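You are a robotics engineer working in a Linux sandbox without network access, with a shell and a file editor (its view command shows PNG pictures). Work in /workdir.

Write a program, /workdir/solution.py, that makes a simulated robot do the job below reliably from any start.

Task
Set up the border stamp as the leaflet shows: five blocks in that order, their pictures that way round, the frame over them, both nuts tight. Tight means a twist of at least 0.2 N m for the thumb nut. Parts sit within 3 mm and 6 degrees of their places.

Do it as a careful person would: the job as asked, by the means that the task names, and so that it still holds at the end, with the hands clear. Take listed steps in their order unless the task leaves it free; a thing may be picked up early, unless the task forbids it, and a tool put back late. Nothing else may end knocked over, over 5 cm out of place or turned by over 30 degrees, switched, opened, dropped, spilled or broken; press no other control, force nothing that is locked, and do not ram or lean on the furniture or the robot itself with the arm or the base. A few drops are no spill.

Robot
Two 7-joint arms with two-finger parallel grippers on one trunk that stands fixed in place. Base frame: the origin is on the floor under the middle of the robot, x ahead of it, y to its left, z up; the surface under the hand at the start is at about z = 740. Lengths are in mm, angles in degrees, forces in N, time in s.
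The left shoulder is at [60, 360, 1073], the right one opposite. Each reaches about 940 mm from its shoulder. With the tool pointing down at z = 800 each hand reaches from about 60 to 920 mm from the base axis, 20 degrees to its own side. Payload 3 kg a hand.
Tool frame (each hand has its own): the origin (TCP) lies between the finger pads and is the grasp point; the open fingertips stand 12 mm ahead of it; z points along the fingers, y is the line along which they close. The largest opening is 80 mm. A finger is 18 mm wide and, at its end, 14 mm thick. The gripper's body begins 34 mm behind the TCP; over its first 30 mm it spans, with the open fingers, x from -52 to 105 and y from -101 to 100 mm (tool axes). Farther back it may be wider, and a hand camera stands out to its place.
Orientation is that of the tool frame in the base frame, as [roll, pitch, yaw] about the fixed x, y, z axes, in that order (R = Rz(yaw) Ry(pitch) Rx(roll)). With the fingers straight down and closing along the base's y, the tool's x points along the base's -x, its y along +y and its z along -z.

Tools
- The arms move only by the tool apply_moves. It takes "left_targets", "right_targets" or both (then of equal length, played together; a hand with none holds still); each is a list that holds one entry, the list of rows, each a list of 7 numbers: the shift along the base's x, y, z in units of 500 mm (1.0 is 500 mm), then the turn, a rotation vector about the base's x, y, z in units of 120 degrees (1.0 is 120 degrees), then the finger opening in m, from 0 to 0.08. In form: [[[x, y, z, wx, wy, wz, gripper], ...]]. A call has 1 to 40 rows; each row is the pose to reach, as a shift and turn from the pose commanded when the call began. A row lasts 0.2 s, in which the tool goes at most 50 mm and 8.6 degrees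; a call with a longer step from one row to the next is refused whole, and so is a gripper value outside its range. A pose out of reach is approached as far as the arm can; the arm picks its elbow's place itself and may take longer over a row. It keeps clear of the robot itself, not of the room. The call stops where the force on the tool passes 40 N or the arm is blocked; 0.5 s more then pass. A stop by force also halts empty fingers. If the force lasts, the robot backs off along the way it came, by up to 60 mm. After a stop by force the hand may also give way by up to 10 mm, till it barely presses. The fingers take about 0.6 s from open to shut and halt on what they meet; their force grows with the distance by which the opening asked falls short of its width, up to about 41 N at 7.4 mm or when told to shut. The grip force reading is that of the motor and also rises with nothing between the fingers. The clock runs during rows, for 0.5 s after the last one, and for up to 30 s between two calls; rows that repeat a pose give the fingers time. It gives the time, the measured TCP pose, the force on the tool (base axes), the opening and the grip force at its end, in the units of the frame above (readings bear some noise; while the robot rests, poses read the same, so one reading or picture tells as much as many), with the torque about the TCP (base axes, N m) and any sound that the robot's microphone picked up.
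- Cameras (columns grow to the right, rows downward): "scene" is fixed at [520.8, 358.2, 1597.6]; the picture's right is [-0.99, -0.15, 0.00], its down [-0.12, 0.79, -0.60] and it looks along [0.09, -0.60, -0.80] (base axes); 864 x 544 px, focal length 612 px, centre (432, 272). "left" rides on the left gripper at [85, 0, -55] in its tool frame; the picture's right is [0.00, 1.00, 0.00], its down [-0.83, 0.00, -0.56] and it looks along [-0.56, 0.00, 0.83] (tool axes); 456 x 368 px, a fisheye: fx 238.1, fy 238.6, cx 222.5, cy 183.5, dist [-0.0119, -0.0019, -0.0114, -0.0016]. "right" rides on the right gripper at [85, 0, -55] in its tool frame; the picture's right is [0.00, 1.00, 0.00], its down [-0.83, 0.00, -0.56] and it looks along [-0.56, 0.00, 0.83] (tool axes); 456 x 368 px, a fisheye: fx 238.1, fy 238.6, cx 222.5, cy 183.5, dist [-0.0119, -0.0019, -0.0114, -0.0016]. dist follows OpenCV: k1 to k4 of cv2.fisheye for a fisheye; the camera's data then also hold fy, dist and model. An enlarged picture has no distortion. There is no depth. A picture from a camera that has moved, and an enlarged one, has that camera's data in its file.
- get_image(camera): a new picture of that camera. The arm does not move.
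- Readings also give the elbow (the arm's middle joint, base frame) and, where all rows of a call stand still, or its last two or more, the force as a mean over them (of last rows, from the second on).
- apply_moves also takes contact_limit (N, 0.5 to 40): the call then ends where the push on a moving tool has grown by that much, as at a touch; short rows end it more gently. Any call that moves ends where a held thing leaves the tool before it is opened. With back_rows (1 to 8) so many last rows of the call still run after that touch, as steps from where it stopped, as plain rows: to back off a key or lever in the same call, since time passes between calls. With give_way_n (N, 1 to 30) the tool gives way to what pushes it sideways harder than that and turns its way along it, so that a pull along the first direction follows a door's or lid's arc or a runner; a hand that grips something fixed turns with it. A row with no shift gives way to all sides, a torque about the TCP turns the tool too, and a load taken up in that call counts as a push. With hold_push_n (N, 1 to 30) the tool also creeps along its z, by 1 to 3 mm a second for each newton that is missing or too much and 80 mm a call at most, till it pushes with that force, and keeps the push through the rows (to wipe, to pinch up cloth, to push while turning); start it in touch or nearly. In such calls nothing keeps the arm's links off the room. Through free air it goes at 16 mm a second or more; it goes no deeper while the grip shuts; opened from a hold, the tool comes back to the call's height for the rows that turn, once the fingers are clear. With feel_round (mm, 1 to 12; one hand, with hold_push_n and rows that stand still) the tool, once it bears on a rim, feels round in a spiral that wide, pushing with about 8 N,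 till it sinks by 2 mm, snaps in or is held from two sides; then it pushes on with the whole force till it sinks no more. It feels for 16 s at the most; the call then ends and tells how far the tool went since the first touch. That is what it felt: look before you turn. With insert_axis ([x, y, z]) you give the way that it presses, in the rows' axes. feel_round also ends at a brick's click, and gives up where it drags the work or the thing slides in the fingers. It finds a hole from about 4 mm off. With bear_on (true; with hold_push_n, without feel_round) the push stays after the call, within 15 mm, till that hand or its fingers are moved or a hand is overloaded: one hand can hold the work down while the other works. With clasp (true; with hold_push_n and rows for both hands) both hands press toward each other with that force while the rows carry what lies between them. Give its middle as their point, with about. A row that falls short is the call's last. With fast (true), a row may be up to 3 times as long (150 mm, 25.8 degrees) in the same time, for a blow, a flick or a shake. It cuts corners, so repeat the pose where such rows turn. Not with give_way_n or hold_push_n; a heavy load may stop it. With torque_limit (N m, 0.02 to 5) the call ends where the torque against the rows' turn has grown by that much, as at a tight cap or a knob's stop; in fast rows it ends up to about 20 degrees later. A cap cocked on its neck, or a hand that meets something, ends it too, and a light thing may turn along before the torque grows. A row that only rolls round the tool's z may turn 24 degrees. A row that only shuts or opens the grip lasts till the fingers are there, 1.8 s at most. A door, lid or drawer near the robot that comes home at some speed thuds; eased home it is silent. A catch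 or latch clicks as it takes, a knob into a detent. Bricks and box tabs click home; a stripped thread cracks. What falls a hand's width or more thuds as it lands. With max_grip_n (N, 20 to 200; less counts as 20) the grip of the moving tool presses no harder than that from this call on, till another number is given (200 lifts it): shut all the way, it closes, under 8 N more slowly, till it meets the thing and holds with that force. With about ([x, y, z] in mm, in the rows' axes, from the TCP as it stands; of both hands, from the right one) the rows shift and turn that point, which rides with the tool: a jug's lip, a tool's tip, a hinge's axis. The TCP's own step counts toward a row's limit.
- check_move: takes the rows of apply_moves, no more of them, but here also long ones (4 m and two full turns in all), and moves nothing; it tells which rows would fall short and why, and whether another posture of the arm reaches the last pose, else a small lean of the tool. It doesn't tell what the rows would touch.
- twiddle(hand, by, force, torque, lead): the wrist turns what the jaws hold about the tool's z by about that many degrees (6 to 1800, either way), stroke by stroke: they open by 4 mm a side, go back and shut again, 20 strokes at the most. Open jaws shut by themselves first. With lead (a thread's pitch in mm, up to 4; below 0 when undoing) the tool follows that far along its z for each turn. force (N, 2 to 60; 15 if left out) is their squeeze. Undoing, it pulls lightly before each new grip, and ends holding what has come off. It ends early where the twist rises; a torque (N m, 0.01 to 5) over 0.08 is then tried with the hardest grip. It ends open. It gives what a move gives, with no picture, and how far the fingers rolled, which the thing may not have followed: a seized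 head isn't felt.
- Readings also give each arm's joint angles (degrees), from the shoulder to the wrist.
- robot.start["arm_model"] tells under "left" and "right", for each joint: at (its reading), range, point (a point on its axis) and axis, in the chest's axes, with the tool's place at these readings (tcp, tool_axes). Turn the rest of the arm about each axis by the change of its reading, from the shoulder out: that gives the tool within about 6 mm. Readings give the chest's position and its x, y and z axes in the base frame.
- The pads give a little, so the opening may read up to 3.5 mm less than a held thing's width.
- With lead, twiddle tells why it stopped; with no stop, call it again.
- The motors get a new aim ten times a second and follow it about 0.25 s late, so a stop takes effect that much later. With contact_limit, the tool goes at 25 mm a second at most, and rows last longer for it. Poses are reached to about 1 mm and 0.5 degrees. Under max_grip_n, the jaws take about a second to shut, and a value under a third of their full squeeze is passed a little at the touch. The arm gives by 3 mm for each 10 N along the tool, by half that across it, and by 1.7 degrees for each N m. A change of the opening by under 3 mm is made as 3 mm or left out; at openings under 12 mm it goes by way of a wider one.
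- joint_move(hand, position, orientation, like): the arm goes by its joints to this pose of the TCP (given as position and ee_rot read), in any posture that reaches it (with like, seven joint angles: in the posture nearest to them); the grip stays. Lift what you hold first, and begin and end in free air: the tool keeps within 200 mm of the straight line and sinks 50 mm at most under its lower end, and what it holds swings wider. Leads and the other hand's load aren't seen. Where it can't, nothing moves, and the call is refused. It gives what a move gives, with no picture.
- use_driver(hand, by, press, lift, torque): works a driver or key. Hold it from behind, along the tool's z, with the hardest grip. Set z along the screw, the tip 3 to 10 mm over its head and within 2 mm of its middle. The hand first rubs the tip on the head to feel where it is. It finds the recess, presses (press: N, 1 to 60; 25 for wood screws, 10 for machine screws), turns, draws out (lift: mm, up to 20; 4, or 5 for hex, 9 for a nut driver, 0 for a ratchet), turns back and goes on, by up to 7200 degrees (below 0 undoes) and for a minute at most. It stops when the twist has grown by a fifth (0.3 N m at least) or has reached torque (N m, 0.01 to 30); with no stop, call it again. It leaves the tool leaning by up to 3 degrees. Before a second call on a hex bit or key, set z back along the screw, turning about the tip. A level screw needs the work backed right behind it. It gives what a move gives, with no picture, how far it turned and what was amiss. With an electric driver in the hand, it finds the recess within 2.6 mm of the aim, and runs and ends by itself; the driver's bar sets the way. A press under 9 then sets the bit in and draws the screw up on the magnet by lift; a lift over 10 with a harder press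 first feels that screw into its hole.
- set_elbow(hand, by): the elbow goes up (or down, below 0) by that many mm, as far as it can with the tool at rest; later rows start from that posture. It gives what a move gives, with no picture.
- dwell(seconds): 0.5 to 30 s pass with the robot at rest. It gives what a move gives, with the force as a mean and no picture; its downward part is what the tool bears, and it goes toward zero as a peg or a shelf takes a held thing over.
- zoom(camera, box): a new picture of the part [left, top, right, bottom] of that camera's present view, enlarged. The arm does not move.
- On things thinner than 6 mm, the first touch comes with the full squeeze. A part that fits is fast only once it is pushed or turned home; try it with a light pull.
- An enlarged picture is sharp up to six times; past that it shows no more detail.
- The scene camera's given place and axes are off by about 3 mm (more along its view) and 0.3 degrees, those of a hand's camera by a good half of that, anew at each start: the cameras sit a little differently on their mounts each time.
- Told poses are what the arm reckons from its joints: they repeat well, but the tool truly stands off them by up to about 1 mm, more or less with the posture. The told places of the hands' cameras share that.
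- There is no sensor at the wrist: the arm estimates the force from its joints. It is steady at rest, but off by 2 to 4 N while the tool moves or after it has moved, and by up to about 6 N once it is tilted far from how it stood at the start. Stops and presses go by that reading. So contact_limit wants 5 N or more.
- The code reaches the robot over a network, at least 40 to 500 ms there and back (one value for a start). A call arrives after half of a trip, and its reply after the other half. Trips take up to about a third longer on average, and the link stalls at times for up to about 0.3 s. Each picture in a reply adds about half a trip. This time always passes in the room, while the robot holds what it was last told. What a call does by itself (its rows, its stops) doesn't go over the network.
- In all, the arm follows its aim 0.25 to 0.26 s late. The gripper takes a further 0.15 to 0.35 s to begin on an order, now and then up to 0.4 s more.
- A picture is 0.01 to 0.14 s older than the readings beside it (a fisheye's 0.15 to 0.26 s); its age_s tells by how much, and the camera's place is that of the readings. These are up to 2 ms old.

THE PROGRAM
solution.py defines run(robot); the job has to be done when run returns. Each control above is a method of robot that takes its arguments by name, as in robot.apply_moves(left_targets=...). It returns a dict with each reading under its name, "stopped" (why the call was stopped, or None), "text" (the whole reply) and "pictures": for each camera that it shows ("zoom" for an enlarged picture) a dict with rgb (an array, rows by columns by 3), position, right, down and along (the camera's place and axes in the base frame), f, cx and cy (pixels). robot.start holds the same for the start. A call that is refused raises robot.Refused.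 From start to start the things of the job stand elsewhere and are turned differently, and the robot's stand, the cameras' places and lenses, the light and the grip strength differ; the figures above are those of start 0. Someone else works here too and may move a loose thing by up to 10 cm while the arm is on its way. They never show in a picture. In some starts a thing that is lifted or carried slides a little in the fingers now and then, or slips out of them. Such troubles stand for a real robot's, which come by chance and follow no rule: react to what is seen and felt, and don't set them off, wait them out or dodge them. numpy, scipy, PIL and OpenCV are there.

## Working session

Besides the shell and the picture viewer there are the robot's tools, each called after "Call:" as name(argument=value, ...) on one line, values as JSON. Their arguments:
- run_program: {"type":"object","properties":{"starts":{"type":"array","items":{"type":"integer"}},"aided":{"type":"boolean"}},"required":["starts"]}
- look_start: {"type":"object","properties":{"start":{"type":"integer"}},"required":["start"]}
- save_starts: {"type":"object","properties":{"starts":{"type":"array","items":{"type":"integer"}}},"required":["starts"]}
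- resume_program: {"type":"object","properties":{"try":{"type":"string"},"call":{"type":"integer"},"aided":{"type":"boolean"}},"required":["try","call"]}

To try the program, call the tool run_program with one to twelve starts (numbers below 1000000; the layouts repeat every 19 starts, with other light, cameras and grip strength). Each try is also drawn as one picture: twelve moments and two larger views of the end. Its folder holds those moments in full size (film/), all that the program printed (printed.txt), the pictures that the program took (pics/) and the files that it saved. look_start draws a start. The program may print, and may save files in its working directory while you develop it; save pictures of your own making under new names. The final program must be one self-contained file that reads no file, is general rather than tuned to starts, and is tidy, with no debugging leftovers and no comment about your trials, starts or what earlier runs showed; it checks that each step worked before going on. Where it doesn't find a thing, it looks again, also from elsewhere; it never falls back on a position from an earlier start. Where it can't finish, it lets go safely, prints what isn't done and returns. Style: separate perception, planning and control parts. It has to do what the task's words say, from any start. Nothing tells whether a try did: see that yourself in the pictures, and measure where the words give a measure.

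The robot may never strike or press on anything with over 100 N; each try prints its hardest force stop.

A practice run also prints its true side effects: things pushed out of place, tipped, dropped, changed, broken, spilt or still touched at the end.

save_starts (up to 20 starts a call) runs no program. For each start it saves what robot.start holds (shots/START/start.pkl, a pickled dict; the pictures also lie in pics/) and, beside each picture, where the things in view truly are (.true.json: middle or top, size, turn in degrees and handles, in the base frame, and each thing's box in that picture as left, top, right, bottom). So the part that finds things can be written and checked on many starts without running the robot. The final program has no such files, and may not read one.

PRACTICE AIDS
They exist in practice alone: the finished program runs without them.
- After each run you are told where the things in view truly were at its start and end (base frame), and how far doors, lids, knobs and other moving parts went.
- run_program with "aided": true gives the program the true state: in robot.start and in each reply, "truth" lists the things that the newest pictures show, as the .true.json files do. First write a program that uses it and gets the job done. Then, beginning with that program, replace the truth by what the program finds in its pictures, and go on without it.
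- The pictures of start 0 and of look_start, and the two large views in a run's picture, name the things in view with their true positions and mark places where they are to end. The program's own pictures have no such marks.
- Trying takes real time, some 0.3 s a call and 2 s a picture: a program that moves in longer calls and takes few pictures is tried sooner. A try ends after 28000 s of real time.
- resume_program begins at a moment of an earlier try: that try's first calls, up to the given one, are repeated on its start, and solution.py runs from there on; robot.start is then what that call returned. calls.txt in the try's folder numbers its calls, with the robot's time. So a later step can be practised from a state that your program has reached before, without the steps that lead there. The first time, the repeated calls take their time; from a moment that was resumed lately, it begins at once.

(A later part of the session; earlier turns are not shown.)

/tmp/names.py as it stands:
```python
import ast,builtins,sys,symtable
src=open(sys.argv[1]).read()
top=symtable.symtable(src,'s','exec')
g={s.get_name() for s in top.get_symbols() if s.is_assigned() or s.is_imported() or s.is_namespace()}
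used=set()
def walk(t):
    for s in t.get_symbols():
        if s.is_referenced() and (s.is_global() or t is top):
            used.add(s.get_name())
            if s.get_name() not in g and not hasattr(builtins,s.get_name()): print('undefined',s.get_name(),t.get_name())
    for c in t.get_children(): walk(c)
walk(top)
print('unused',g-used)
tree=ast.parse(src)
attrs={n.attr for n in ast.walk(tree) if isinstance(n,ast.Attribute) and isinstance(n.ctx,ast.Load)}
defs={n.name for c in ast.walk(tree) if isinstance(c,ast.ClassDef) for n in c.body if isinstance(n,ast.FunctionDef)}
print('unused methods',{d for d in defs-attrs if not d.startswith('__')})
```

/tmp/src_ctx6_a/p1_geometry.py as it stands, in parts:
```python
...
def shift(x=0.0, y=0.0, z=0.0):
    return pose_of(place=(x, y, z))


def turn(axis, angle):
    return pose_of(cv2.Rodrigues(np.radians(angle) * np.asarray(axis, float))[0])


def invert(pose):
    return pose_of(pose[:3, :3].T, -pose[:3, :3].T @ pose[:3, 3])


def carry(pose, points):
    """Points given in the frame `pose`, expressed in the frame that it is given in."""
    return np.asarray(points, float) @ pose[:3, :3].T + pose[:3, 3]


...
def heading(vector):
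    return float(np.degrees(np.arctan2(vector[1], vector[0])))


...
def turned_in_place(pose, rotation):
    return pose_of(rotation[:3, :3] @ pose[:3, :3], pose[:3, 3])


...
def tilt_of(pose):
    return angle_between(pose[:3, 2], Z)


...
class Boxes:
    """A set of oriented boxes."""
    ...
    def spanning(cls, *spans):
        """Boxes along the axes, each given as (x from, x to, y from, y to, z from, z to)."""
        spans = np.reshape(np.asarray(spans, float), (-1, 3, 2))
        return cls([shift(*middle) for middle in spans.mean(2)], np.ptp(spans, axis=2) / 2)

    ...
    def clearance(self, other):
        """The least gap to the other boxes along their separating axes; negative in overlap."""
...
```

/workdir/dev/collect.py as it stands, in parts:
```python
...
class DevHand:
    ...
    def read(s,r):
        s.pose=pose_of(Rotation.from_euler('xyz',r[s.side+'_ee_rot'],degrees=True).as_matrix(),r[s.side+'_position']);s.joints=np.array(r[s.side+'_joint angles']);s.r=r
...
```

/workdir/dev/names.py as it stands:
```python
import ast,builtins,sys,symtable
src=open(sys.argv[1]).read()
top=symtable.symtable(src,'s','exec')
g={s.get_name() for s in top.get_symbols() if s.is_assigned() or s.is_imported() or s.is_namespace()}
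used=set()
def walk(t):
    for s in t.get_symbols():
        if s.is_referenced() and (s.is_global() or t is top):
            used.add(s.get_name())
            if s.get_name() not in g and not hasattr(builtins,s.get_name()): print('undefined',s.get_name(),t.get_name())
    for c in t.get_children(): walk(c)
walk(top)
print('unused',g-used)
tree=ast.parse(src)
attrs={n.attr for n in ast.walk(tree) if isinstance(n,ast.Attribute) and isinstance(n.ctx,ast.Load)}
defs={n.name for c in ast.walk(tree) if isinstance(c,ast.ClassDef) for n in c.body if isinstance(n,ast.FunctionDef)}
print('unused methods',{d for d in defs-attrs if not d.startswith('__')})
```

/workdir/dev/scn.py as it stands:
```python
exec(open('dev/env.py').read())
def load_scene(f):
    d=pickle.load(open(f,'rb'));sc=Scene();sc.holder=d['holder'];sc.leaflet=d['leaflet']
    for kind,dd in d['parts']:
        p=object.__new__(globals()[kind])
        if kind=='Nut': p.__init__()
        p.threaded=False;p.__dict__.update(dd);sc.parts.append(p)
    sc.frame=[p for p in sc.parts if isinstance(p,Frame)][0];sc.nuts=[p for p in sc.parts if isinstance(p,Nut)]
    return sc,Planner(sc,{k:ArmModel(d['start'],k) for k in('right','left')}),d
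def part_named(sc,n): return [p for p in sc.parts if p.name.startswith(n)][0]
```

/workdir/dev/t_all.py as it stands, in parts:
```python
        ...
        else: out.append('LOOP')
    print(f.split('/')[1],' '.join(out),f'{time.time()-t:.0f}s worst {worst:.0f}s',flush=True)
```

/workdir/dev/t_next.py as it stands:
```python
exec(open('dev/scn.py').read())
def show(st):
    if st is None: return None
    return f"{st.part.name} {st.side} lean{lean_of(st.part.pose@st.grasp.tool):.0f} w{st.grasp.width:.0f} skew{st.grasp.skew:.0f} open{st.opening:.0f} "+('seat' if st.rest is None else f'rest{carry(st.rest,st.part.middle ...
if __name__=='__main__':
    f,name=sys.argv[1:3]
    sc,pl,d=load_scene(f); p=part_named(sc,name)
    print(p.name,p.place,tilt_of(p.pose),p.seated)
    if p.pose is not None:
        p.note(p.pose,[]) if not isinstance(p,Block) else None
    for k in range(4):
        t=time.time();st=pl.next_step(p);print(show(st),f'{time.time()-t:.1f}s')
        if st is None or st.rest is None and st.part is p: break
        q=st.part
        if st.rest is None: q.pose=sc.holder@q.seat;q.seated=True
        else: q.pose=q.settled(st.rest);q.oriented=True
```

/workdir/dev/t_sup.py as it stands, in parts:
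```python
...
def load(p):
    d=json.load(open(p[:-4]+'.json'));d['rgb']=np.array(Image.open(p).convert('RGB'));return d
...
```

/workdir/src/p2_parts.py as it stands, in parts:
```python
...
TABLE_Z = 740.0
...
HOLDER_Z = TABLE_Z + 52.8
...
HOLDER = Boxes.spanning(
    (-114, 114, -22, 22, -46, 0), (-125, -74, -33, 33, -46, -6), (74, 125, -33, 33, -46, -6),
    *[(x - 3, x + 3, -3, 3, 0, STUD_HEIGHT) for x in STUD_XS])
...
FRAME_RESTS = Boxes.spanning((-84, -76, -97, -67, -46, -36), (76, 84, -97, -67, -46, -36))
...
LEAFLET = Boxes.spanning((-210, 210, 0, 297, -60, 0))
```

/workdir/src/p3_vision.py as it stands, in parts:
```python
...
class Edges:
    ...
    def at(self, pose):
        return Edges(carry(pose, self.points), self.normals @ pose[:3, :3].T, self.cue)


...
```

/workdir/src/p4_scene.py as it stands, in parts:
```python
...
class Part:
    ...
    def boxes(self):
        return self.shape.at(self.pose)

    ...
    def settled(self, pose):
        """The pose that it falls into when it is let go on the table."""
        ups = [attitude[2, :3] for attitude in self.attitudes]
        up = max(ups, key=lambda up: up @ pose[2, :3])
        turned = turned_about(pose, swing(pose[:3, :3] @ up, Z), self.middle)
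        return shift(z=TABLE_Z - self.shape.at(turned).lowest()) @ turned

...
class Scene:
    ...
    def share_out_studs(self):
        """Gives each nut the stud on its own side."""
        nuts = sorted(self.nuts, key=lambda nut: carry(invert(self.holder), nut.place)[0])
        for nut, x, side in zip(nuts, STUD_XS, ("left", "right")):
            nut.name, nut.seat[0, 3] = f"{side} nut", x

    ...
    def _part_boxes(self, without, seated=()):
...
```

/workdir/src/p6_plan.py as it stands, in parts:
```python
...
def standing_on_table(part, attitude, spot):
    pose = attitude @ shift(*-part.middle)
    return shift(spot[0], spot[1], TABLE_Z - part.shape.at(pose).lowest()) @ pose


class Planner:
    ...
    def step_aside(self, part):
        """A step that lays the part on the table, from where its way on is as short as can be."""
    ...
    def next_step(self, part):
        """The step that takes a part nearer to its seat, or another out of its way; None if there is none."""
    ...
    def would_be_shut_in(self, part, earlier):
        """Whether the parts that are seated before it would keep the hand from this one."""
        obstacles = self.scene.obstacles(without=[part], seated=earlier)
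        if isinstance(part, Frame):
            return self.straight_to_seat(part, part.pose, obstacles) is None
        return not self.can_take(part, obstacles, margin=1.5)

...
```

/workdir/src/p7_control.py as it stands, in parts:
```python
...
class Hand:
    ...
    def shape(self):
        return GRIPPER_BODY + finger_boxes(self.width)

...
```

Call:
run_program(starts=[0,1,2,3,4,5,9,10,11,13,14,18], aided=true)

```text
start 0: the program ran to its end; ended at 852 s after 424 calls; force stops 0; side effects: none; picture: runs/027_start0/film.png
truly, at the start (base frame, mm): orange carrot block middle [732.0, -254.0, 767.0], turned -67.0 degrees; yellow flower block middle [755.0, -51.0, 767.0], turned 174.0 degrees; pink rabbit block middle [669.0, -468.0, 767.0], turned -167.0 degrees; blue egg block middle [666.0, 19.0, 767.0], turned 66.0 degrees; red heart block middle [744.0, 77.0, 767.0], turned -151.0 degrees; clamp frame middle [566.0, -149.0, 759.0], turned -90.0 degrees; thumb nut middle [547.0, 72.0, 754.0], turned -133.0 degrees; thumb nut middle [765.0, -402.0, 754.0], turned 77.0 degrees; green star block middle [653.0, -329.0, 767.0], turned -90.0 degrees; stamp holder middle [648.0, -149.0, 779.0], turned -90.0 degrees; stamp kit board middle [648.0, -149.0, 763.0], turned -90.0 degrees
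truly, at the end (base frame, mm): orange carrot block middle [649.0, -97.0, 805.0], turned -90.0 degrees; yellow flower block middle [649.0, -123.0, 805.0], turned 90.0 degrees; pink rabbit block middle [649.0, -149.0, 805.0], turned -90.0 degrees; blue egg block middle [649.0, -175.0, 805.0], turned -90.0 degrees; red heart block middle [649.0, -201.0, 805.0], turned -90.0 degrees; clamp frame middle [649.0, -149.0, 795.0], turned -90.0 degrees; thumb nut middle [649.0, -49.0, 805.0], turned -122.0 degrees; thumb nut middle [649.0, -249.0, 805.0], turned 28.0 degrees; green star block middle [653.0, -329.0, 767.0], turned -90.0 degrees
The stamp is set up and both nuts are tight.

start 1: the program ran to its end; ended at 962 s after 458 calls; force stops 0; side effects: none; picture: runs/027_start1/film.png
truly, at the start (base frame, mm): orange carrot block middle [837.0, -269.0, 760.0], turned -80.0 degrees; yellow flower block middle [752.0, 126.0, 767.0], turned 140.0 degrees; pink rabbit block middle [779.0, -362.0, 767.0], turned -46.0 degrees; blue egg block middle [791.0, -160.0, 767.0], turned -170.0 degrees; red heart block middle [806.0, 105.0, 767.0], turned 153.0 degrees; clamp frame middle [616.0, -149.0, 759.0], turned -90.0 degrees; thumb nut middle [642.0, 101.0, 754.0], turned 1.0 degrees; thumb nut middle [572.0, -422.0, 751.0], turned 164.0 degrees; stamp holder middle [698.0, -149.0, 779.0], turned -90.0 degrees; green star block middle [703.0, -329.0, 767.0], turned -90.0 degrees; stamp kit board middle [698.0, -149.0, 763.0], turned -90.0 degrees
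truly, at the end (base frame, mm): orange carrot block middle [697.0, -99.0, 805.0], turned -90.0 degrees; yellow flower block middle [697.0, -124.0, 805.0], turned 90.0 degrees; pink rabbit block middle [697.0, -150.0, 805.0], turned -90.0 degrees; blue egg block middle [696.0, -177.0, 805.0], turned -90.0 degrees; red heart block middle [696.0, -202.0, 805.0], turned -90.0 degrees; clamp frame middle [696.0, -151.0, 795.0], turned -90.0 degrees; thumb nut middle [696.0, -51.0, 805.0], turned 52.0 degrees; thumb nut middle [697.0, -251.0, 805.0], turned -134.0 degrees; green star block middle [702.0, -330.0, 767.0], turned -90.0 degrees
The stamp is set up and both nuts are tight.

start 2: the program ran to its end; ended at 908 s after 419 calls; force stops 0; side effects: none; picture: runs/027_start2/film.png
truly, at the start (base frame, mm): orange carrot block middle [787.0, -337.0, 767.0], turned -179.0 degrees; yellow flower block middle [799.0, -181.0, 767.0], turned -65.0 degrees; pink rabbit block middle [776.0, -227.0, 767.0], turned -147.0 degrees; blue egg block middle [810.0, -28.0, 767.0], turned -176.0 degrees; red heart block middle [743.0, 21.0, 767.0], turned 45.0 degrees; clamp frame middle [616.0, -149.0, 759.0], turned -90.0 degrees; thumb nut middle [611.0, 154.0, 754.0], turned 81.0 degrees; thumb nut middle [833.0, -253.0, 747.0], turned 39.0 degrees; green star block middle [703.0, -329.0, 767.0], turned -90.0 degrees; stamp holder middle [698.0, -149.0, 779.0], turned -90.0 degrees; stamp kit board middle [698.0, -149.0, 763.0], turned -90.0 degrees
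truly, at the end (base frame, mm): orange carrot block middle [699.0, -98.0, 805.0], turned -90.0 degrees; yellow flower block middle [699.0, -124.0, 805.0], turned -90.0 degrees; pink rabbit block middle [699.0, -150.0, 805.0], turned -90.0 degrees; blue egg block middle [699.0, -176.0, 805.0], turned -90.0 degrees; red heart block middle [699.0, -201.0, 805.0], turned -90.0 degrees; clamp frame middle [699.0, -150.0, 795.0], turned -90.0 degrees; thumb nut middle [698.0, -50.0, 805.0], turned 144.0 degrees; thumb nut middle [699.0, -250.0, 805.0], turned 60.0 degrees; green star block middle [704.0, -329.0, 767.0], turned -90.0 degrees
Trying again, as the left nut is not where it was.
The stamp is set up and both nuts are tight.

start 3: the program ran to its end; ended at 929 s after 420 calls; force stops 0; side effects: none; picture: runs/027_start3/film.png
truly, at the start (base frame, mm): orange carrot block middle [794.0, -333.0, 767.0], turned 74.0 degrees; yellow flower block middle [769.0, -206.0, 767.0], turned -1.0 degrees; pink rabbit block middle [759.0, -409.0, 767.0], turned 12.0 degrees; blue egg block middle [717.0, 212.0, 751.0], turned 117.0 degrees; red heart block middle [789.0, 23.0, 767.0], turned -18.0 degrees; clamp frame middle [616.0, -149.0, 759.0], turned -90.0 degrees; thumb nut middle [675.0, 81.0, 754.0], turned -147.0 degrees; thumb nut middle [587.0, -339.0, 754.0], turned 124.0 degrees; green star block middle [703.0, -329.0, 767.0], turned -90.0 degrees; stamp holder middle [698.0, -149.0, 779.0], turned -90.0 degrees; stamp kit board middle [698.0, -149.0, 763.0], turned -90.0 degrees
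truly, at the end (base frame, mm): orange carrot block middle [699.0, -98.0, 805.0], turned -90.0 degrees; yellow flower block middle [699.0, -124.0, 805.0], turned 90.0 degrees; pink rabbit block middle [699.0, -150.0, 805.0], turned -90.0 degrees; blue egg block middle [699.0, -176.0, 805.0], turned -90.0 degrees; red heart block middle [699.0, -202.0, 805.0], turned -90.0 degrees; clamp frame middle [700.0, -150.0, 795.0], turned -90.0 degrees; thumb nut middle [699.0, -50.0, 805.0], turned -96.0 degrees; thumb nut middle [699.0, -250.0, 805.0], turned 179.0 degrees; green star block middle [704.0, -330.0, 767.0], turned -90.0 degrees
Trying again, as the blue block lies otherwise than it did.
The stamp is set up and both nuts are tight.

start 4: the program ran to its end; ended at 1219 s after 519 calls; force stops 0; side effects: none; picture: runs/027_start4/film.png
truly, at the start (base frame, mm): orange carrot block middle [712.0, -325.0, 767.0], turned 47.0 degrees; yellow flower block middle [715.0, 120.0, 767.0], turned -45.0 degrees; pink rabbit block middle [544.0, -439.0, 767.0], turned -117.0 degrees; blue egg block middle [746.0, -87.0, 767.0], turned 88.0 degrees; red heart block middle [809.0, -148.0, 751.0], turned 151.0 degrees; clamp frame middle [566.0, -199.0, 759.0], turned -90.0 degrees; thumb nut middle [578.0, 8.0, 754.0], turned -111.0 degrees; thumb nut middle [597.0, -442.0, 754.0], turned 159.0 degrees; green star block middle [653.0, -379.0, 767.0], turned -90.0 degrees; stamp holder middle [648.0, -199.0, 779.0], turned -90.0 degrees; stamp kit board middle [648.0, -199.0, 763.0], turned -90.0 degrees
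truly, at the end (base frame, mm): orange carrot block middle [649.0, -149.0, 805.0], turned -90.0 degrees; yellow flower block middle [649.0, -175.0, 805.0], turned -90.0 degrees; pink rabbit block middle [649.0, -201.0, 805.0], turned -90.0 degrees; blue egg block middle [649.0, -226.0, 805.0], turned -90.0 degrees; red heart block middle [649.0, -252.0, 805.0], turned -90.0 degrees; clamp frame middle [649.0, -200.0, 795.0], turned 90.0 degrees; thumb nut middle [649.0, -100.0, 805.0], turned -57.0 degrees; thumb nut middle [649.0, -300.0, 805.0], turned -159.0 degrees; green star block middle [653.0, -380.0, 767.0], turned -90.0 degrees; stamp holder middle [649.0, -200.0, 779.0], turned -90.0 degrees
Trying again, as the red block lies otherwise than it did.
The stamp is set up and both nuts are tight.

start 5: the program ran to its end; ended at 844 s after 406 calls; force stops 0; side effects: none; picture: runs/027_start5/film.png
truly, at the start (base frame, mm): orange carrot block middle [539.0, -430.0, 767.0], turned -74.0 degrees; yellow flower block middle [756.0, 13.0, 767.0], turned -19.0 degrees; pink rabbit block middle [605.0, -342.0, 767.0], turned 153.0 degrees; blue egg block middle [709.0, 76.0, 767.0], turned -32.0 degrees; red heart block middle [707.0, -147.0, 767.0], turned -127.0 degrees; clamp frame middle [566.0, -149.0, 759.0], turned -90.0 degrees; thumb nut middle [702.0, -261.0, 754.0], turned -136.0 degrees; thumb nut middle [512.0, -309.0, 747.0], turned 85.0 degrees; green star block middle [653.0, -329.0, 767.0], turned -90.0 degrees; stamp holder middle [648.0, -149.0, 779.0], turned -90.0 degrees; stamp kit board middle [648.0, -149.0, 763.0], turned -90.0 degrees
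truly, at the end (base frame, mm): orange carrot block middle [649.0, -98.0, 805.0], turned -90.0 degrees; yellow flower block middle [649.0, -124.0, 805.0], turned -90.0 degrees; pink rabbit block middle [649.0, -149.0, 805.0], turned -90.0 degrees; blue egg block middle [649.0, -175.0, 805.0], turned -90.0 degrees; red heart block middle [648.0, -201.0, 805.0], turned -90.0 degrees; clamp frame middle [649.0, -150.0, 795.0], turned -91.0 degrees; thumb nut middle [649.0, -49.0, 805.0], turned -58.0 degrees; thumb nut middle [648.0, -249.0, 805.0], turned 84.0 degrees; green star block middle [653.0, -330.0, 767.0], turned -90.0 degrees
The stamp is set up and both nuts are tight.

start 9: the program ran to its end; ended at 951 s after 426 calls; force stops 0; side effects: none; picture: runs/027_start9/film.png
truly, at the start (base frame, mm): orange carrot block middle [583.0, -463.0, 767.0], turned -11.0 degrees; yellow flower block middle [728.0, -198.0, 767.0], turned -109.0 degrees; pink rabbit block middle [508.0, -118.0, 760.0], turned -171.0 degrees; blue egg block middle [711.0, -13.0, 767.0], turned -51.0 degrees; red heart block middle [717.0, 113.0, 767.0], turned -16.0 degrees; clamp frame middle [566.0, -149.0, 759.0], turned -90.0 degrees; thumb nut middle [554.0, 64.0, 754.0], turned -130.0 degrees; thumb nut middle [533.0, -294.0, 754.0], turned -38.0 degrees; green star block middle [653.0, -329.0, 767.0], turned -90.0 degrees; stamp holder middle [648.0, -149.0, 779.0], turned -90.0 degrees; stamp kit board middle [648.0, -149.0, 763.0], turned -90.0 degrees; stamp leaflet middle [929.0, -216.0, 873.0], turned -90.0 degrees
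truly, at the end (base frame, mm): orange carrot block middle [648.0, -98.0, 805.0], turned -90.0 degrees; yellow flower block middle [647.0, -124.0, 805.0], turned -90.0 degrees; pink rabbit block middle [647.0, -150.0, 805.0], turned -90.0 degrees; blue egg block middle [647.0, -175.0, 805.0], turned -90.0 degrees; red heart block middle [647.0, -201.0, 805.0], turned -90.0 degrees; clamp frame middle [647.0, -149.0, 795.0], turned 90.0 degrees; thumb nut middle [648.0, -50.0, 805.0], turned -65.0 degrees; thumb nut middle [647.0, -250.0, 805.0], turned 25.0 degrees; green star block middle [653.0, -329.0, 767.0], turned -90.0 degrees
Trying again, as the frame lies otherwise than it did.
The stamp is set up and both nuts are tight.

start 10: the program ran to its end; ended at 997 s after 488 calls; force stops 0; side effects: none; picture: runs/027_start10/film.png
truly, at the start (base frame, mm): orange carrot block middle [741.0, -418.0, 767.0], turned -152.0 degrees; yellow flower block middle [798.0, -183.0, 767.0], turned 2.0 degrees; pink rabbit block middle [762.0, -236.0, 767.0], turned 124.0 degrees; blue egg block middle [850.0, 32.0, 751.0], turned 36.0 degrees; red heart block middle [752.0, -178.0, 767.0], turned 56.0 degrees; clamp frame middle [616.0, -149.0, 759.0], turned -90.0 degrees; thumb nut middle [646.0, 130.0, 754.0], turned 47.0 degrees; thumb nut middle [701.0, -488.0, 748.0], turned 0.0 degrees; green star block middle [703.0, -329.0, 767.0], turned -90.0 degrees
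truly, at the end (base frame, mm): orange carrot block middle [698.0, -98.0, 805.0], turned -90.0 degrees; yellow flower block middle [698.0, -124.0, 805.0], turned 90.0 degrees; pink rabbit block middle [698.0, -150.0, 805.0], turned -90.0 degrees; blue egg block middle [698.0, -176.0, 805.0], turned -90.0 degrees; red heart block middle [698.0, -202.0, 805.0], turned -90.0 degrees; clamp frame middle [698.0, -150.0, 795.0], turned -90.0 degrees; thumb nut middle [698.0, -50.0, 805.0], turned 85.0 degrees; thumb nut middle [698.0, -250.0, 805.0], turned -61.0 degrees; green star block middle [703.0, -330.0, 767.0], turned -90.0 degrees
Trying again, as the blue block has slipped out of the fingers.
Trying again, as the blue block lies otherwise than it did.
The stamp is set up and both nuts are tight.

start 11: the program ran to its end; ended at 866 s after 387 calls; force stops 0; side effects: none; picture: runs/027_start11/film.png
truly, at the start (base frame, mm): orange carrot block middle [661.0, -469.0, 767.0], turned 60.0 degrees; yellow flower block middle [794.0, -211.0, 760.0], turned -155.0 degrees; pink rabbit block middle [709.0, -295.0, 767.0], turned -105.0 degrees; blue egg block middle [718.0, -180.0, 767.0], turned -7.0 degrees; red heart block middle [757.0, -5.0, 767.0], turned -168.0 degrees; clamp frame middle [566.0, -149.0, 759.0], turned -90.0 degrees; thumb nut middle [600.0, 4.0, 754.0], turned 86.0 degrees; thumb nut middle [543.0, -438.0, 754.0], turned -105.0 degrees; green star block middle [653.0, -329.0, 767.0], turned -90.0 degrees; stamp holder middle [648.0, -149.0, 779.0], turned -90.0 degrees; stamp kit board middle [648.0, -149.0, 763.0], turned -90.0 degrees
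truly, at the end (base frame, mm): orange carrot block middle [648.0, -97.0, 805.0], turned -90.0 degrees; yellow flower block middle [648.0, -123.0, 805.0], turned -90.0 degrees; pink rabbit block middle [647.0, -149.0, 805.0], turned -91.0 degrees; blue egg block middle [647.0, -175.0, 805.0], turned -90.0 degrees; red heart block middle [647.0, -201.0, 805.0], turned -90.0 degrees; clamp frame middle [648.0, -149.0, 795.0], turned -90.0 degrees; thumb nut middle [648.0, -49.0, 805.0], turned 59.0 degrees; thumb nut middle [647.0, -249.0, 805.0], turned -58.0 degrees; green star block middle [653.0, -329.0, 767.0], turned -90.0 degrees
The stamp is set up and both nuts are tight.

start 13: the program ran to its end; ended at 890 s after 437 calls; force stops 0; side effects: none; picture: runs/027_start13/film.png
truly, at the start (base frame, mm): orange carrot block middle [789.0, -282.0, 767.0], turned -179.0 degrees; yellow flower block middle [814.0, -85.0, 767.0], turned 134.0 degrees; pink rabbit block middle [753.0, -435.0, 767.0], turned -38.0 degrees; blue egg block middle [725.0, 137.0, 767.0], turned -26.0 degrees; red heart block middle [768.0, 210.0, 751.0], turned 27.0 degrees; clamp frame middle [616.0, -149.0, 759.0], turned -90.0 degrees; thumb nut middle [653.0, 10.0, 754.0], turned -2.0 degrees; thumb nut middle [837.0, -304.0, 747.0], turned 71.0 degrees; stamp holder middle [698.0, -149.0, 779.0], turned -90.0 degrees; stamp kit board middle [698.0, -149.0, 763.0], turned -90.0 degrees; green star block middle [703.0, -329.0, 767.0], turned -90.0 degrees
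truly, at the end (base frame, mm): orange carrot block middle [699.0, -97.0, 805.0], turned -90.0 degrees; yellow flower block middle [699.0, -123.0, 805.0], turned 90.0 degrees; pink rabbit block middle [699.0, -149.0, 805.0], turned -90.0 degrees; blue egg block middle [699.0, -175.0, 805.0], turned -90.0 degrees; red heart block middle [700.0, -201.0, 805.0], turned -90.0 degrees; clamp frame middle [699.0, -149.0, 795.0], turned -90.0 degrees; thumb nut middle [699.0, -49.0, 805.0], turned -29.0 degrees; thumb nut middle [699.0, -249.0, 805.0], turned 2.0 degrees; green star block middle [704.0, -329.0, 767.0], turned -90.0 degrees
Trying again, as the red block lies otherwise than it did.
The stamp is set up and both nuts are tight.

start 14: the program ran to its end; ended at 1105 s after 460 calls; force stops 0; side effects: none; picture: runs/027_start14/film.png
truly, at the start (base frame, mm): orange carrot block middle [618.0, -471.0, 767.0], turned 177.0 degrees; yellow flower block middle [654.0, 198.0, 760.0], turned 99.0 degrees; pink rabbit block middle [643.0, -390.0, 767.0], turned -32.0 degrees; blue egg block middle [740.0, -103.0, 767.0], turned 69.0 degrees; red heart block middle [807.0, 130.0, 752.0], turned 100.0 degrees; clamp frame middle [566.0, -149.0, 759.0], turned -90.0 degrees; thumb nut middle [597.0, 114.0, 754.0], turned 41.0 degrees; thumb nut middle [529.0, -362.0, 754.0], turned 137.0 degrees; green star block middle [653.0, -329.0, 767.0], turned -90.0 degrees; stamp holder middle [648.0, -149.0, 779.0], turned -90.0 degrees; stamp kit board middle [648.0, -149.0, 763.0], turned -90.0 degrees
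truly, at the end (base frame, mm): orange carrot block middle [652.0, -98.0, 805.0], turned -90.0 degrees; yellow flower block middle [652.0, -124.0, 805.0], turned 90.0 degrees; pink rabbit block middle [652.0, -150.0, 805.0], turned -90.0 degrees; blue egg block middle [652.0, -176.0, 805.0], turned -90.0 degrees; red heart block middle [652.0, -202.0, 805.0], turned -90.0 degrees; clamp frame middle [653.0, -150.0, 795.0], turned -90.0 degrees; thumb nut middle [652.0, -50.0, 805.0], turned 87.0 degrees; thumb nut middle [652.0, -250.0, 805.0], turned -151.0 degrees; green star block middle [656.0, -329.0, 767.0], turned -90.0 degrees
The stamp is set up and both nuts are tight.

start 18: the program ran to its end; ended at 1150 s after 545 calls; force stops 0; side effects: none; picture: runs/027_start18/film.png
truly, at the start (base frame, mm): orange carrot block middle [834.0, -226.0, 763.0], turned -75.0 degrees; yellow flower block middle [836.0, -103.0, 760.0], turned 34.0 degrees; pink rabbit block middle [765.0, -257.0, 767.0], turned 73.0 degrees; blue egg block middle [852.0, 86.0, 751.0], turned -48.0 degrees; red heart block middle [786.0, -146.0, 767.0], turned 84.0 degrees; clamp frame middle [616.0, -149.0, 759.0], turned -90.0 degrees; thumb nut middle [607.0, 7.0, 754.0], turned -123.0 degrees; thumb nut middle [659.0, -372.0, 754.0], turned -103.0 degrees; stamp holder middle [698.0, -149.0, 779.0], turned -90.0 degrees; green star block middle [703.0, -329.0, 767.0], turned -90.0 degrees; stamp kit board middle [698.0, -149.0, 763.0], turned -90.0 degrees
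truly, at the end (base frame, mm): orange carrot block middle [700.0, -98.0, 805.0], turned -90.0 degrees; yellow flower block middle [699.0, -124.0, 805.0], turned 90.0 degrees; pink rabbit block middle [699.0, -150.0, 805.0], turned -90.0 degrees; blue egg block middle [699.0, -176.0, 805.0], turned -90.0 degrees; red heart block middle [699.0, -202.0, 805.0], turned -90.0 degrees; clamp frame middle [700.0, -150.0, 795.0], turned -90.0 degrees; thumb nut middle [699.0, -50.0, 805.0], turned -66.0 degrees; thumb nut middle [699.0, -250.0, 805.0], turned -46.0 degrees; green star block middle [704.0, -329.0, 767.0], turned -90.0 degrees
Trying again, as the pink block has slipped out of the fingers.
Trying again, as the left nut has slipped out of the fingers.
The stamp is set up and both nuts are tight.
```

```bash
cd /workdir && rm -rf /tmp/src_027 && cp -r src /tmp/src_027 && cp -r src dev/src_027; grep -h "END" runs/027_*/out.txt | tr '\n' ' '; echo; for s in 0 1 2 3 4 5 9 10 11 13 14 18; do echo "== $s: $(grep ' proof' runs/027_start$s/out.txt | sed 's/.*proof//; s/\[.* \([-0-9.]*\) *\]/\1/' | tr '\n' ';')"; done; grep -h "stopped:" runs/027_*/out.txt | sed 's/.*stopped://' | cut -c1-110 | sed 's/[0-9.]\+/N/g' | sort | uniq -c
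```

```text
[424 p112 t852] END real 1719s [458 p119 t962] END real 1850s [488 p126 t997] END real 1901s [387 p106 t866] END real 1666s [437 p115 t890] END real 1660s [460 p119 t1105] END real 1960s [545 p138 t1150] END real 2121s [419 p113 t908] END real 1720s [420 p113 t929] END real 1791s [519 p131 t1219] END real 2133s [406 p108 t844] END real 1720s [426 p112 t951] END real 1778s 
== 0:  (0.27, 100) True 65.4 grip 40.7; (0.45, 45) True 42.1 grip 40.7; (0.27, 100) True 64.6 grip 41.1; (0.45, 45) True 60.7 grip 41.4;
== 1:  (0.27, 100) True 69.6 grip 38.9; (0.45, 45) True 35.3 grip 38.9; (0.27, 100) True 5.4 grip 39.3; (0.45, 45) True  grip 39.3;
== 2:  (0.27, 100) True 39.9 grip 42.3; (0.45, 45) True  grip 42.4; (0.27, 100) True 73.8 grip 42.0; (0.45, 45) True 44.6 grip 41.8;
== 3:  (0.27, 100) True 72.2 grip 42.6; (0.45, 45) True 37.3 grip 43.2; (0.27, 100) True 45.5 grip 43.2; (0.45, 45) True  grip 43.5;
== 4:  (0.27, 100) True 42.1 grip 32.1; (0.45, 45) True 32.3 grip 31.8; (0.27, 100) True 73.9 grip 31.8; (0.45, 45) True 62.3 grip 32.2;
== 5:  (0.27, 100) True 79.8 grip 29.5; (0.45, 45) True  grip 30.4; (0.27, 100) True 39.2 grip 30.2; (0.45, 45) False -5.5 grip 30.2;
== 9:  (0.27, 100) True 72.5 grip 33.6; (0.45, 45) True 37.3 grip 32.8; (0.27, 100) True 45.6 grip 32.8; (0.45, 45) True 37.8 grip 32.8;
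== 10:  (0.27, 100) True 78.2 grip 33.9; (0.45, 45) True 38.3 grip 34.6; (0.27, 100) True 79.5 grip 34.0; (0.45, 45) True 42.4 grip 34.0;
== 11:  (0.27, 100) True 64.1 grip 24.8; (0.45, 45) True 40.7 grip 25.2; (0.27, 100) True 83.1 grip 25.1; (0.45, 45) False 38.8 grip 25.0;
== 13:  (0.27, 100) True 73.6 grip 44.1; (0.45, 45) True 63.8 grip 44.3; (0.27, 100) True 64.4 grip 44.0; (0.45, 45) True 61.5 grip 43.8;
== 14:  (0.27, 100) True  grip 32.8; (0.45, 45) True 40.5 grip 32.8; (0.27, 100) True 45.1 grip 32.5; (0.45, 45) True  grip 32.8;
== 18:  (0.27, 100) True 77.1 grip 29.3; (0.45, 45) False 32.9 grip 29.8; (0.27, 100) True 77.3 grip 30.4; (0.45, 45) True 56.6 grip 29.4;
      1  apply_moves stopped in row N (right hand): the held thing left the tool; the commanded pose is now the measu
      2  apply_moves stopped in row N (right hand): the held thing left the tool; the commanded pose is now the measur
     18  apply_moves stopped in row N (right hand): the torque grew by the amount asked; the commanded pose is now th
     27  apply_moves stopped in row N (right hand): the torque grew by the amount asked; the commanded pose is now the
```

```bash
cd /workdir && grep -B6 -A8 "slipped" runs/027_start10/out.txt | cut -c1-170; echo ------; grep -B6 -A8 "slipped" runs/027_start18/out.txt | cut -c1-170
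```

```text
[42 p20 t70]  see nut 2 r0.99 [645. 130. 754.] err[-0.7  0.1 -0.4] yaw47 tilt0/0 
[44 p21 t73]  see blue block 1 l0.94 [848.  31. 753.] err[-1.7 -0.2  2.1] yaw-179 tilt100/92 unoriented
[47 p22 t80]  see blue block 2 r0.86 [849.  32. 751.] err[-1.   0.3 -0. ] yaw179 tilt93/92 unoriented
[47 p22 t80] STEP blue block right lean37 w28 skew-24 open47 rest[512.  51. 751.] tilt92
[50 p23 t88]  see blue block 1 r0.87 [849.  32. 751.] err[-0.2  0.8 -0. ] yaw-178 tilt92/92 unoriented
[54 p23 t95]    stopped: apply_moves stopped in row 6 (right hand): the held thing left the tool; the commanded pose is now the measured one 
[55 p23 t97] MISHAP the blue block has slipped out of the fingers
[58 p24 t100]  see blue block 1 l0.94 [850.  19. 755.] err[-1.4 -0.6  3.3] yaw-180 tilt105/98 unoriented
[61 p25 t107]  see blue block 2 r0.89 [850.  19. 753.] err[-1.3 -0.1  0.6] yaw-179 tilt98/98 unoriented
[61 p25 t107] STEP blue block left lean30 w39 skew12 open60 rest[512.   1. 753.] tilt98
[64 p26 t116]   _view_holder 0.72 0.93 0.93 0.59 0.71 [ 697.3 -149.   792.8] -89.9 [([698.0, -149.0], -90.0)]
[65 p27 t116]   _view_holder 0.71 0.93 0.93 0.59 0.71 [ 697.3 -149.   792.8] -89.9 [([698.0, -149.0], -90.0)]
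[65 p27 t116] calib left True [-1.62  1.26  3.08]
[68 p28 t125]  see blue block 1 r1.00 [853.  19. 753.] err[ 0.8 -0.4  0.6] yaw-180 tilt99/98 unoriented
[75 p28 t136]  picked w 38.8
------
[160 p45 t261]  see pink block 1 r1.00 [ 515. -350.  760.] err[ 1.1 -0.7  0.2] yaw0 tilt0/0 
[160 p45 t261] STEP pink block right lean0 w20 skew0 open35 seat
[163 p46 t270]  see pink block 1 r1.00 [ 515. -349.  759.] err[ 0.5  0.  -0.1] yaw0 tilt0/0 
[170 p46 t282]  picked w 19.6
[171 p47 t282]  load h0.97 [0.9 0.1] err[ 0.4 -1.2  0.3] yaw0 tilt0/1 w 19.6
[172 p47 t287]    stopped: apply_moves stopped in row 20 (right hand): the held thing left the tool; the commanded pose is now the measured one 
[173 p47 t289] MISHAP the pink block has slipped out of the fingers
[175 p48 t290]  see pink block 1 l0.93 [ 611. -174.  761.] err[ 3.8  3.9 -5.9] yaw-1 tilt9/0 unoriented
[177 p49 t294]  see pink block 2 r1.00 [ 607. -179.  766.] err[ 0.3 -0.9 -0.5] yaw-0 tilt0/0 
[177 p49 t294] REVIEW
[179 p50 t296]  see orange block 1 r1.00 [698. -97. 804.] err[ 0.5 -0.4 -0.6] yaw0 tilt0/0 
[179 p50 t296] REVIEW
[180 p51 t296]  see yellow block 1 r1.00 [ 699. -123.  804.] err[-0.2 -0.3 -0.7] yaw0 tilt0/0 
[182 p52 t299]  see frame 1 r1.00 [ 514. -151.  743.] err[ 1.1 -0.6 -0.5] yaw0 tilt0/0 
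[182 p52 t299] STEP pink block right lean20 w20 skew0 open35 seat
--
[372 p97 t611]  see frame 1 r1.00 [ 699. -149.  796.] err[ 0.  -0.2  0.6] yaw0 tilt0/0 
[372 p97 t611] REVIEW
[374 p98 t615]  see frame 1 r0.95 [ 699. -149.  795.] err[-0.2 -0.2  0.5] yaw0 tilt0/0 
[374 p98 t615] STEP left nut right lean0 w26 skew0 open41 seat
[376 p99 t617]  see left nut 1 r0.99 [608.   7. 754.] err[ 0.5 -0.2 -0.1] yaw-123 tilt0/0 
[383 p99 t629]    stopped: apply_moves stopped in row 5 (right hand): the held thing left the tool; the commanded pose is now the measured one 
[384 p99 t630] MISHAP the left nut has slipped out of the fingers
[387 p100 t634]  see left nut 1 l1.00 [607.   6. 754.] err[ 0.1 -0.1  0.5] yaw-132 tilt0/0 
[389 p101 t638]  see left nut 2 r1.00 [608.   6. 754.] err[ 0.6 -0.1 -0.4] yaw-132 tilt0/0 
[389 p101 t638] STEP left nut right lean0 w26 skew0 open41 seat
[391 p102 t642]  see left nut 1 r1.00 [607.   6. 754.] err[ 0.4 -0.  -0.1] yaw-132 tilt0/0 
[398 p102 t654]  picked w 26.0
[399 p103 t654]  load h1.00 [0.7 1.1] err[ 0.3 -0.1  0.4] yaw-132 tilt1/0 w 26.0
[401 p104 t658]  load h0.99 [1.1 0.3] err[ 0.3 -1.  -0.1] yaw-30 tilt0/1 w 26.0
[406 p105 t664]  load h1.00 [0.5 0.4] err[ 0.2 -0.4  0.1] yaw-30 tilt1/1 w 26.0
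```

```bash
cd /workdir && cat build.py; python3 build.py && awk 'length>120{print FILENAME":"FNR": "length}' src/*.py; python3 dev/names.py solution.py; python3 - <<'EOF'
import pickle
m=pickle.load(open('runs/027_start18/meta.pkl','rb'))
for e in m[::-1]:
    ts=[t for t in e['truth'] or [] if 'nut' in t['name']]
    if ts: print(ts[0]);break
print([k for k in pickle.load(open('runs/027_start18/scene_survey.pkl','rb'))['start']])
EOF
grep "stopped" runs/027_start18/out.txt | head -3; grep twiddle runs/027_start14/out.txt | cut -c1-330; grep -n "holder" runs/027_start14/out.txt | cut -c1-150 | tail -12
```

```text
import sys,glob
extra=sys.argv[1:]
parts=sorted(glob.glob('src/p*.py'))
open('solution.py','w').write(''.join(open(p).read() for p in parts+extra))
unused {'run'}
unused methods set()
{'name': 'thumb nut', 'centre': [699.0, -50.0, 805.0], 'size': [27.0, 27.0, 14.0], 'yaw': -66.0, 'tilt': 0, 'foot_top_z': [798.0, 812.0]}
['stopped', 'text', 'time_s', 'left_position', 'left_ee_rot', 'left_wrist_force', 'left_moment', 'left_width', 'left_finger_force', 'left_joint angles', 'left_elbow', 'right_position', 'right_ee_rot', 'right_wrist_force', 'right_moment', 'right_width', 'right_finger_force', 'right_joint angles', 'right_elbow', 'chest position', 'chest axes', 'truth', 'arm_model']
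[172 p47 t287]    stopped: apply_moves stopped in row 20 (right hand): the held thing left the tool; the commanded pose is now the measured one 
[383 p99 t629]    stopped: apply_moves stopped in row 5 (right hand): the held thing left the tool; the commanded pose is now the measured one 
[509 p126 t1087]    stopped: apply_moves stopped in row 4 (right hand): the torque grew by the amount asked; the commanded pose is now the measured one 
[340 p89 t685]  twiddle 2309 False [648.9 -49.8 816.4   0.3  -0.2 -90.5] ['fingers rolled: 1080.0', 'strokes: 7']
[354 p92 t774]  twiddle 1168 False [650.  -48.7 813.4   0.5  -0.3 -90.7] ['fingers rolled: 1080.0', 'strokes: 7']
[396 p101 t915]  twiddle 2291 False [ 650.2 -248.7  817.3    0.1    1.   -90.6] ['fingers rolled: 1080.0', 'strokes: 7']
[411 p104 t1010]  twiddle 1161 False [ 651.8 -249.3  813.3   -0.6    0.9  -90.2] ['fingers rolled: 1080.0', 'strokes: 7']
1:[5 p2 t9]   _view_holder 0.73 0.61 0.91 0.57 0.72 [ 649.  -150.   792.8] -88.0 [([648.0, -149.0], -90.0)]
2:[7 p3 t12]   _view_holder 0.70 0.90 0.90 0.67 0.67 [ 649.  -150.   792.8] -88.0 [([648.0, -149.0], -90.0)]
3:[9 p4 t18]   _view_holder 0.65 0.56 0.90 0.62 0.70 [ 649.  -150.   792.8] -88.0 [([648.0, -149.0], -90.0)]
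4:[11 p5 t22]   _view_holder 0.70 0.58 0.96 0.53 0.68 [ 649.  -150.   792.8] -88.0 [([648.0, -149.0], -90.0)]
6:[11 p5 t22]   find_holder  [ 648.8 -148.8  792.8] -90.0 [([648.0, -149.0], -90.0)]
42:[112 p36 t224]   _measure_holder 0.89 [ 648.7 -148.8  792.8] -90.0 [([648.0, -149.0], -90.0)]
51:[138 p42 t267]   _measure_holder 0.94 [ 649.1 -148.1  792.8] -90.0 [([648.0, -149.0], -90.0)]
60:[164 p48 t310]   _measure_holder 0.98 [ 649.  -148.5  792.8] -90.0 [([648.0, -149.0], -90.0)]
76:[212 p58 t398]   _measure_holder 0.98 [ 649.4 -148.3  792.8] -90.1 [([648.0, -149.0], -90.0)]
92:[261 p68 t489]   _measure_holder 0.79 [ 649.  -148.5  792.8] -89.9 [([648.0, -149.0], -90.0)]
103:[279 p76 t517]   _measure_holder 0.94 [ 649.2 -148.9  792.8] -90.0 [([648.0, -149.0], -90.0)]
162:[452 p113 t1095]   find_holder  [ 652.7 -149.2  792.8] -90.2 [([652.0, -150.0], -90.0)]
```

```bash
cd /workdir && cat > /tmp/t4.py <<'EOF'
__name__='x';exec(open('dev/t_next.py').read())
fs={}
for f in sorted(glob.glob('runs/02[67]_*/scene_survey.pkl')): fs[int(f.split('start')[1].split('/')[0])]=f
for s in sorted(fs):
    sc,pl,d=load_scene(fs[s]);H=invert(sc.holder)
    L=H@sc.leaflet
    print(s,sc.holder[:2,3].round().astype(int),'L',L[:2,3].round().astype(int),round(heading(L[:3,0])),' '.join(f"{p.name[0]}({carry(H,p.place)[0]:.0f},{carry(H,p.place)[1]:.0f}{'' if tilt_of(p.pose)<3 else '/%d'%tilt_of(p.pose)})" for p in sc.parts if p.name[:2] not in('fr','gr')))
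EOF
python3 /tmp/t4.py
```

```text
0 [ 648 -148] L [-49 217] -5 o(104,84) y(-99,107) p(319,21) b(-168,18) r(-227,97) r(254,117) l(-221,-102)
1 [ 697 -149] L [  9 210] 2 o(119,140) y(-275,54) p(212,81) b(10,93) r(-254,109) l(-250,-56) r(273,-126/39)
2 [ 698 -148] L [ 23 203] 6 o(188,88) y(33,101) p(79,78) b(-121,112) r(-169,45) l(-303,-86) r(104,135)
3 [ 698 -149] L [-57 201] -11 o(185,97) y(58,71) p(260,61) b(-360,19/91) r(-172,90) l(-230,-24) r(191,-110)
4 [ 648 -199] L [-11 187] 5 o(125,64) y(-319,67) p(240,-104) b(-112,98) r(-51,160/91) r(243,-51) l(-207,-70)
5 [ 648 -148] L [-36 182] -8 o(282,-110) y(-161,109) p(193,-44) b(-225,62) r(-2,60) l(112,54) r(160,-136)
6 [ 698 -199] L [-102  205] 1 o(236,87) y(-88,93) p(232,14) b(-255,31) r(-185,74) l(-183,-100) r(317,-46)
7 [ 649 -148] L [ -9 191] 0 o(237,90) y(-190,-17) p(256,-63) b(-91,139) r(-349,33/16) l(-294,-93) r(157,56)
8 [ 647 -148] L [ 71 215] 4 o(124,87) y(-201,10) p(236,-36) b(-18,140) r(-294,19) l(-296,-72) r(207,68)
9 [ 647 -149] L [ 67 185] 0 o(314,-66) y(48,80) p(-31,-140) b(-137,63) r(-262,69) l(-213,-95) r(145,-115)
10 [ 697 -149] L [-34 200] -7 o(269,42) y(34,99) p(87,64) b(-181,152/93) r(29,54) l(-279,-52) r(339,3/10)
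11 [ 648 -149] L [ 37 205] 4 o(320,13) y(142,159) p(146,61) b(31,69) r(-144,108) l(-153,-48) r(289,-104)
12 [ 648 -248] L [-60 199] 9 o(5,67) y(-249,136) p(146,-159/99) b(-94,80) r(-209,64) r(153,-42) l(-193,-31)
13 [ 699 -148] L [ 31 220] -2 o(134,91) y(-63,116) p(287,53) b(-286,28) r(-358,71/91) l(-159,-45) r(156,139)
14 [ 649 -149] L [ 14 183] 11 o(322,-31) y(-347,6) p(241,-6) b(-46,92) r(-279,158/99) l(-263,-51) r(213,-119)
15 [ 648 -199] L [-25 183] -2 o(216,-50) y(-51,164/97) p(259,131/20) b(-136,78) r(-294,9) l(-158,-32) r(326,59)
16 [ 698 -199] L [ 18 160] -1 o(73,146/64) y(-305,-6) p(202,49) b(-316,71) r(-99,103) r(112,77) l(-209,-64)
17 [ 698 -148] L [-41 203] 8 o(200,61) y(0,151/91) p(263,-44) b(-233,46) r(-38,57) l(-206,-61) r(106,47)
18 [ 699 -149] L [-78 201] -8 o(78,135/19) y(-46,139) p(108,67) b(-235,154/92) r(-3,89) l(-157,-91) r(223,-39)
```

```bash
cd /workdir && cat > dev/t_syn.py <<'EOF'
"""synthetic layouts: python3 dev/t_syn.py first last"""
__name__='x';exec(open('dev/t_next.py').read())
def ground(sc):
    top=TABLE_Z+7-HOLDER_Z
    return Boxes.spanning((-330,330,-120,120,top-20,top)).at(sc.holder)+Boxes.spanning((250,1500,-1200,1200,TABLE_Z-100,TABLE_Z))
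def drop(p,pose,G):
    lo,hi=-30.,40.
    for _ in range(14):
        m=(lo+hi)/2
        if p.shape.at(shift(z=m)@pose).clearance(G)>0: hi=m
        else: lo=m
    return shift(z=hi)@pose
def make(seed):
    rng=np.random.default_rng(seed)
    sc,pl,d=load_scene('runs/027_start0/scene_survey.pkl');old=invert(sc.holder)
    H=shift(rng.choice([648,698]),rng.choice([-149,-149,-149,-199,-249]),HOLDER_Z)@turn(Z,-90)
    sc.holder=H;sc.leaflet=H@shift(rng.uniform(-100,80),rng.uniform(165,220),TABLE_Z-HOLDER_Z)@turn(Z,rng.uniform(-11,11))@turn(X,63)
    G=ground(sc);loose=[]
    for p in sc.parts:
        if p.name[:2] in('fr','gr'): p.pose=H@old@p.pose
        else: p.pose=None;loose.append(p)
    for p in loose:
        while True:
            left=p.name[:2] in('ye','bl','re','le') and rng.random()<.8
            x=rng.uniform(-345,0) if left else rng.uniform(-50,340)
            y=rng.uniform(-20,150) if p.name[:2] in('ye','bl','re') else rng.uniform(-140,150)
            spot=carry(H,(x,y,0));edge=max(abs(x)-330,abs(y)-120);out=H[:3,:3]@(np.sign(x)*X if abs(x)-330>abs(y)-120 else np.sign(y)*Y)
            att=turn(Z,rng.uniform(0,360))
            if -4<edge<12:
                if isinstance(p,Block) and rng.random()<.7:
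                    spot=spot+out*rng.uniform(18,34);a=p.attitudes[1+rng.integers(4)]
                    att=turn(Z,heading(out)-heading(a[:3,2])+rng.normal(0,25))@a
                else: att=turn(np.cross(Z,out),rng.uniform(10,20 if isinstance(p,Block) else 40))@att
            pose=drop(p,standing_on_table(p,att,spot),G)
            if (p.shape.at(pose).clearance(sc._part_boxes([p])+(HOLDER+FRAME_RESTS).at(H))>12 and p.shape.at(pose).clearance(LEAFLET.at(sc.leaflet))>1): break
        p.pose=pose
        if isinstance(p,Block): p.oriented=p.reversible or tilt_of(pose)<45
    sc.share_out_studs()
    return sc,pl,rng
def land(q,st,sc,rng):
    if st.rest is None:
        q.pose=sc.holder@q.seat;q.seated=True
        if isinstance(q,Nut): q.pose=shift(z=-6)@q.pose;q.threaded=True
    else:
        q.pose=shift(*rng.normal(0,1.5,2))@turned_in_place(q.settled(st.rest),turn(Z,rng.normal(0,3)))
        if not q.oriented and tilt_of(q.pose)<5:
            q.oriented=True;q.pose=q.pose@turn(Z,180*rng.integers(2))
def play(seed,stop=False):
    sc,pl,rng=make(seed);out=[];t=time.time()
    parts=[p for p in sc.parts if p.seat is not None]
    def where(p): return f"{carry(invert(sc.holder),p.place)[:2].round()}/{tilt_of(p.pose):.0f} H{sc.holder[:2,3]} dL{p.boxes().clearance(LEAFLET.at(sc.leaflet)):.0f}"
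    for k,p in enumerate(parts):
        if pl.would_be_shut_in(p,parts[:k]):
            st=pl.step_aside(p);out.append(p.name[:3]+':room'+('-' if st is None else st.side[0]))
            if st: land(p,st,sc,rng)
    for p in parts:
        for n in range(7):
            if p.seated: break
            st=pl.next_step(p)
            if st is None:
                if stop: return sc,pl,p
                out.append(p.name[:3]+':NONE'+where(p));p.pose=sc.holder@p.seat;p.seated=True;break
            if st.rest is not None or st.part is not p: out.append(st.part.name[:3]+':'+st.side[0]+f'{tilt_of(st.rest):.0f}'+('' if st.part is p else '!'))
            land(st.part,st,sc,rng)
        else: out.append('LOOP'+where(p));p.pose=sc.holder@p.seat;p.seated=True
    print(seed,' '.join(out),f'{time.time()-t:.0f}s',flush=True)
if sys.argv[0].endswith('t_syn.py'):
    for seed in range(int(sys.argv[1]),int(sys.argv[2])): play(seed)
EOF
(OMP_NUM_THREADS=1 timeout 500 python3 dev/t_syn.py 0 60 > /tmp/a.txt 2>&1 &  OMP_NUM_THREADS=1 timeout 500 python3 dev/t_syn.py 60 120 > /tmp/b.txt 2>&1; wait); cat /tmp/a.txt /tmp/b.txt | wc -l; cat /tmp/a.txt /tmp/b.txt | grep 'NONE\|LOOP\|Err\|line'
```

```text
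120
64 red:room- fra:roomr red:NONE[-38. 150.]/98 H[ 698. -249.] dL2 3s
84 yel:room- fra:roomr yel:NONE[-247.  147.]/92 H[ 698. -199.] dL85 blu:r0 red:r0 3s
```

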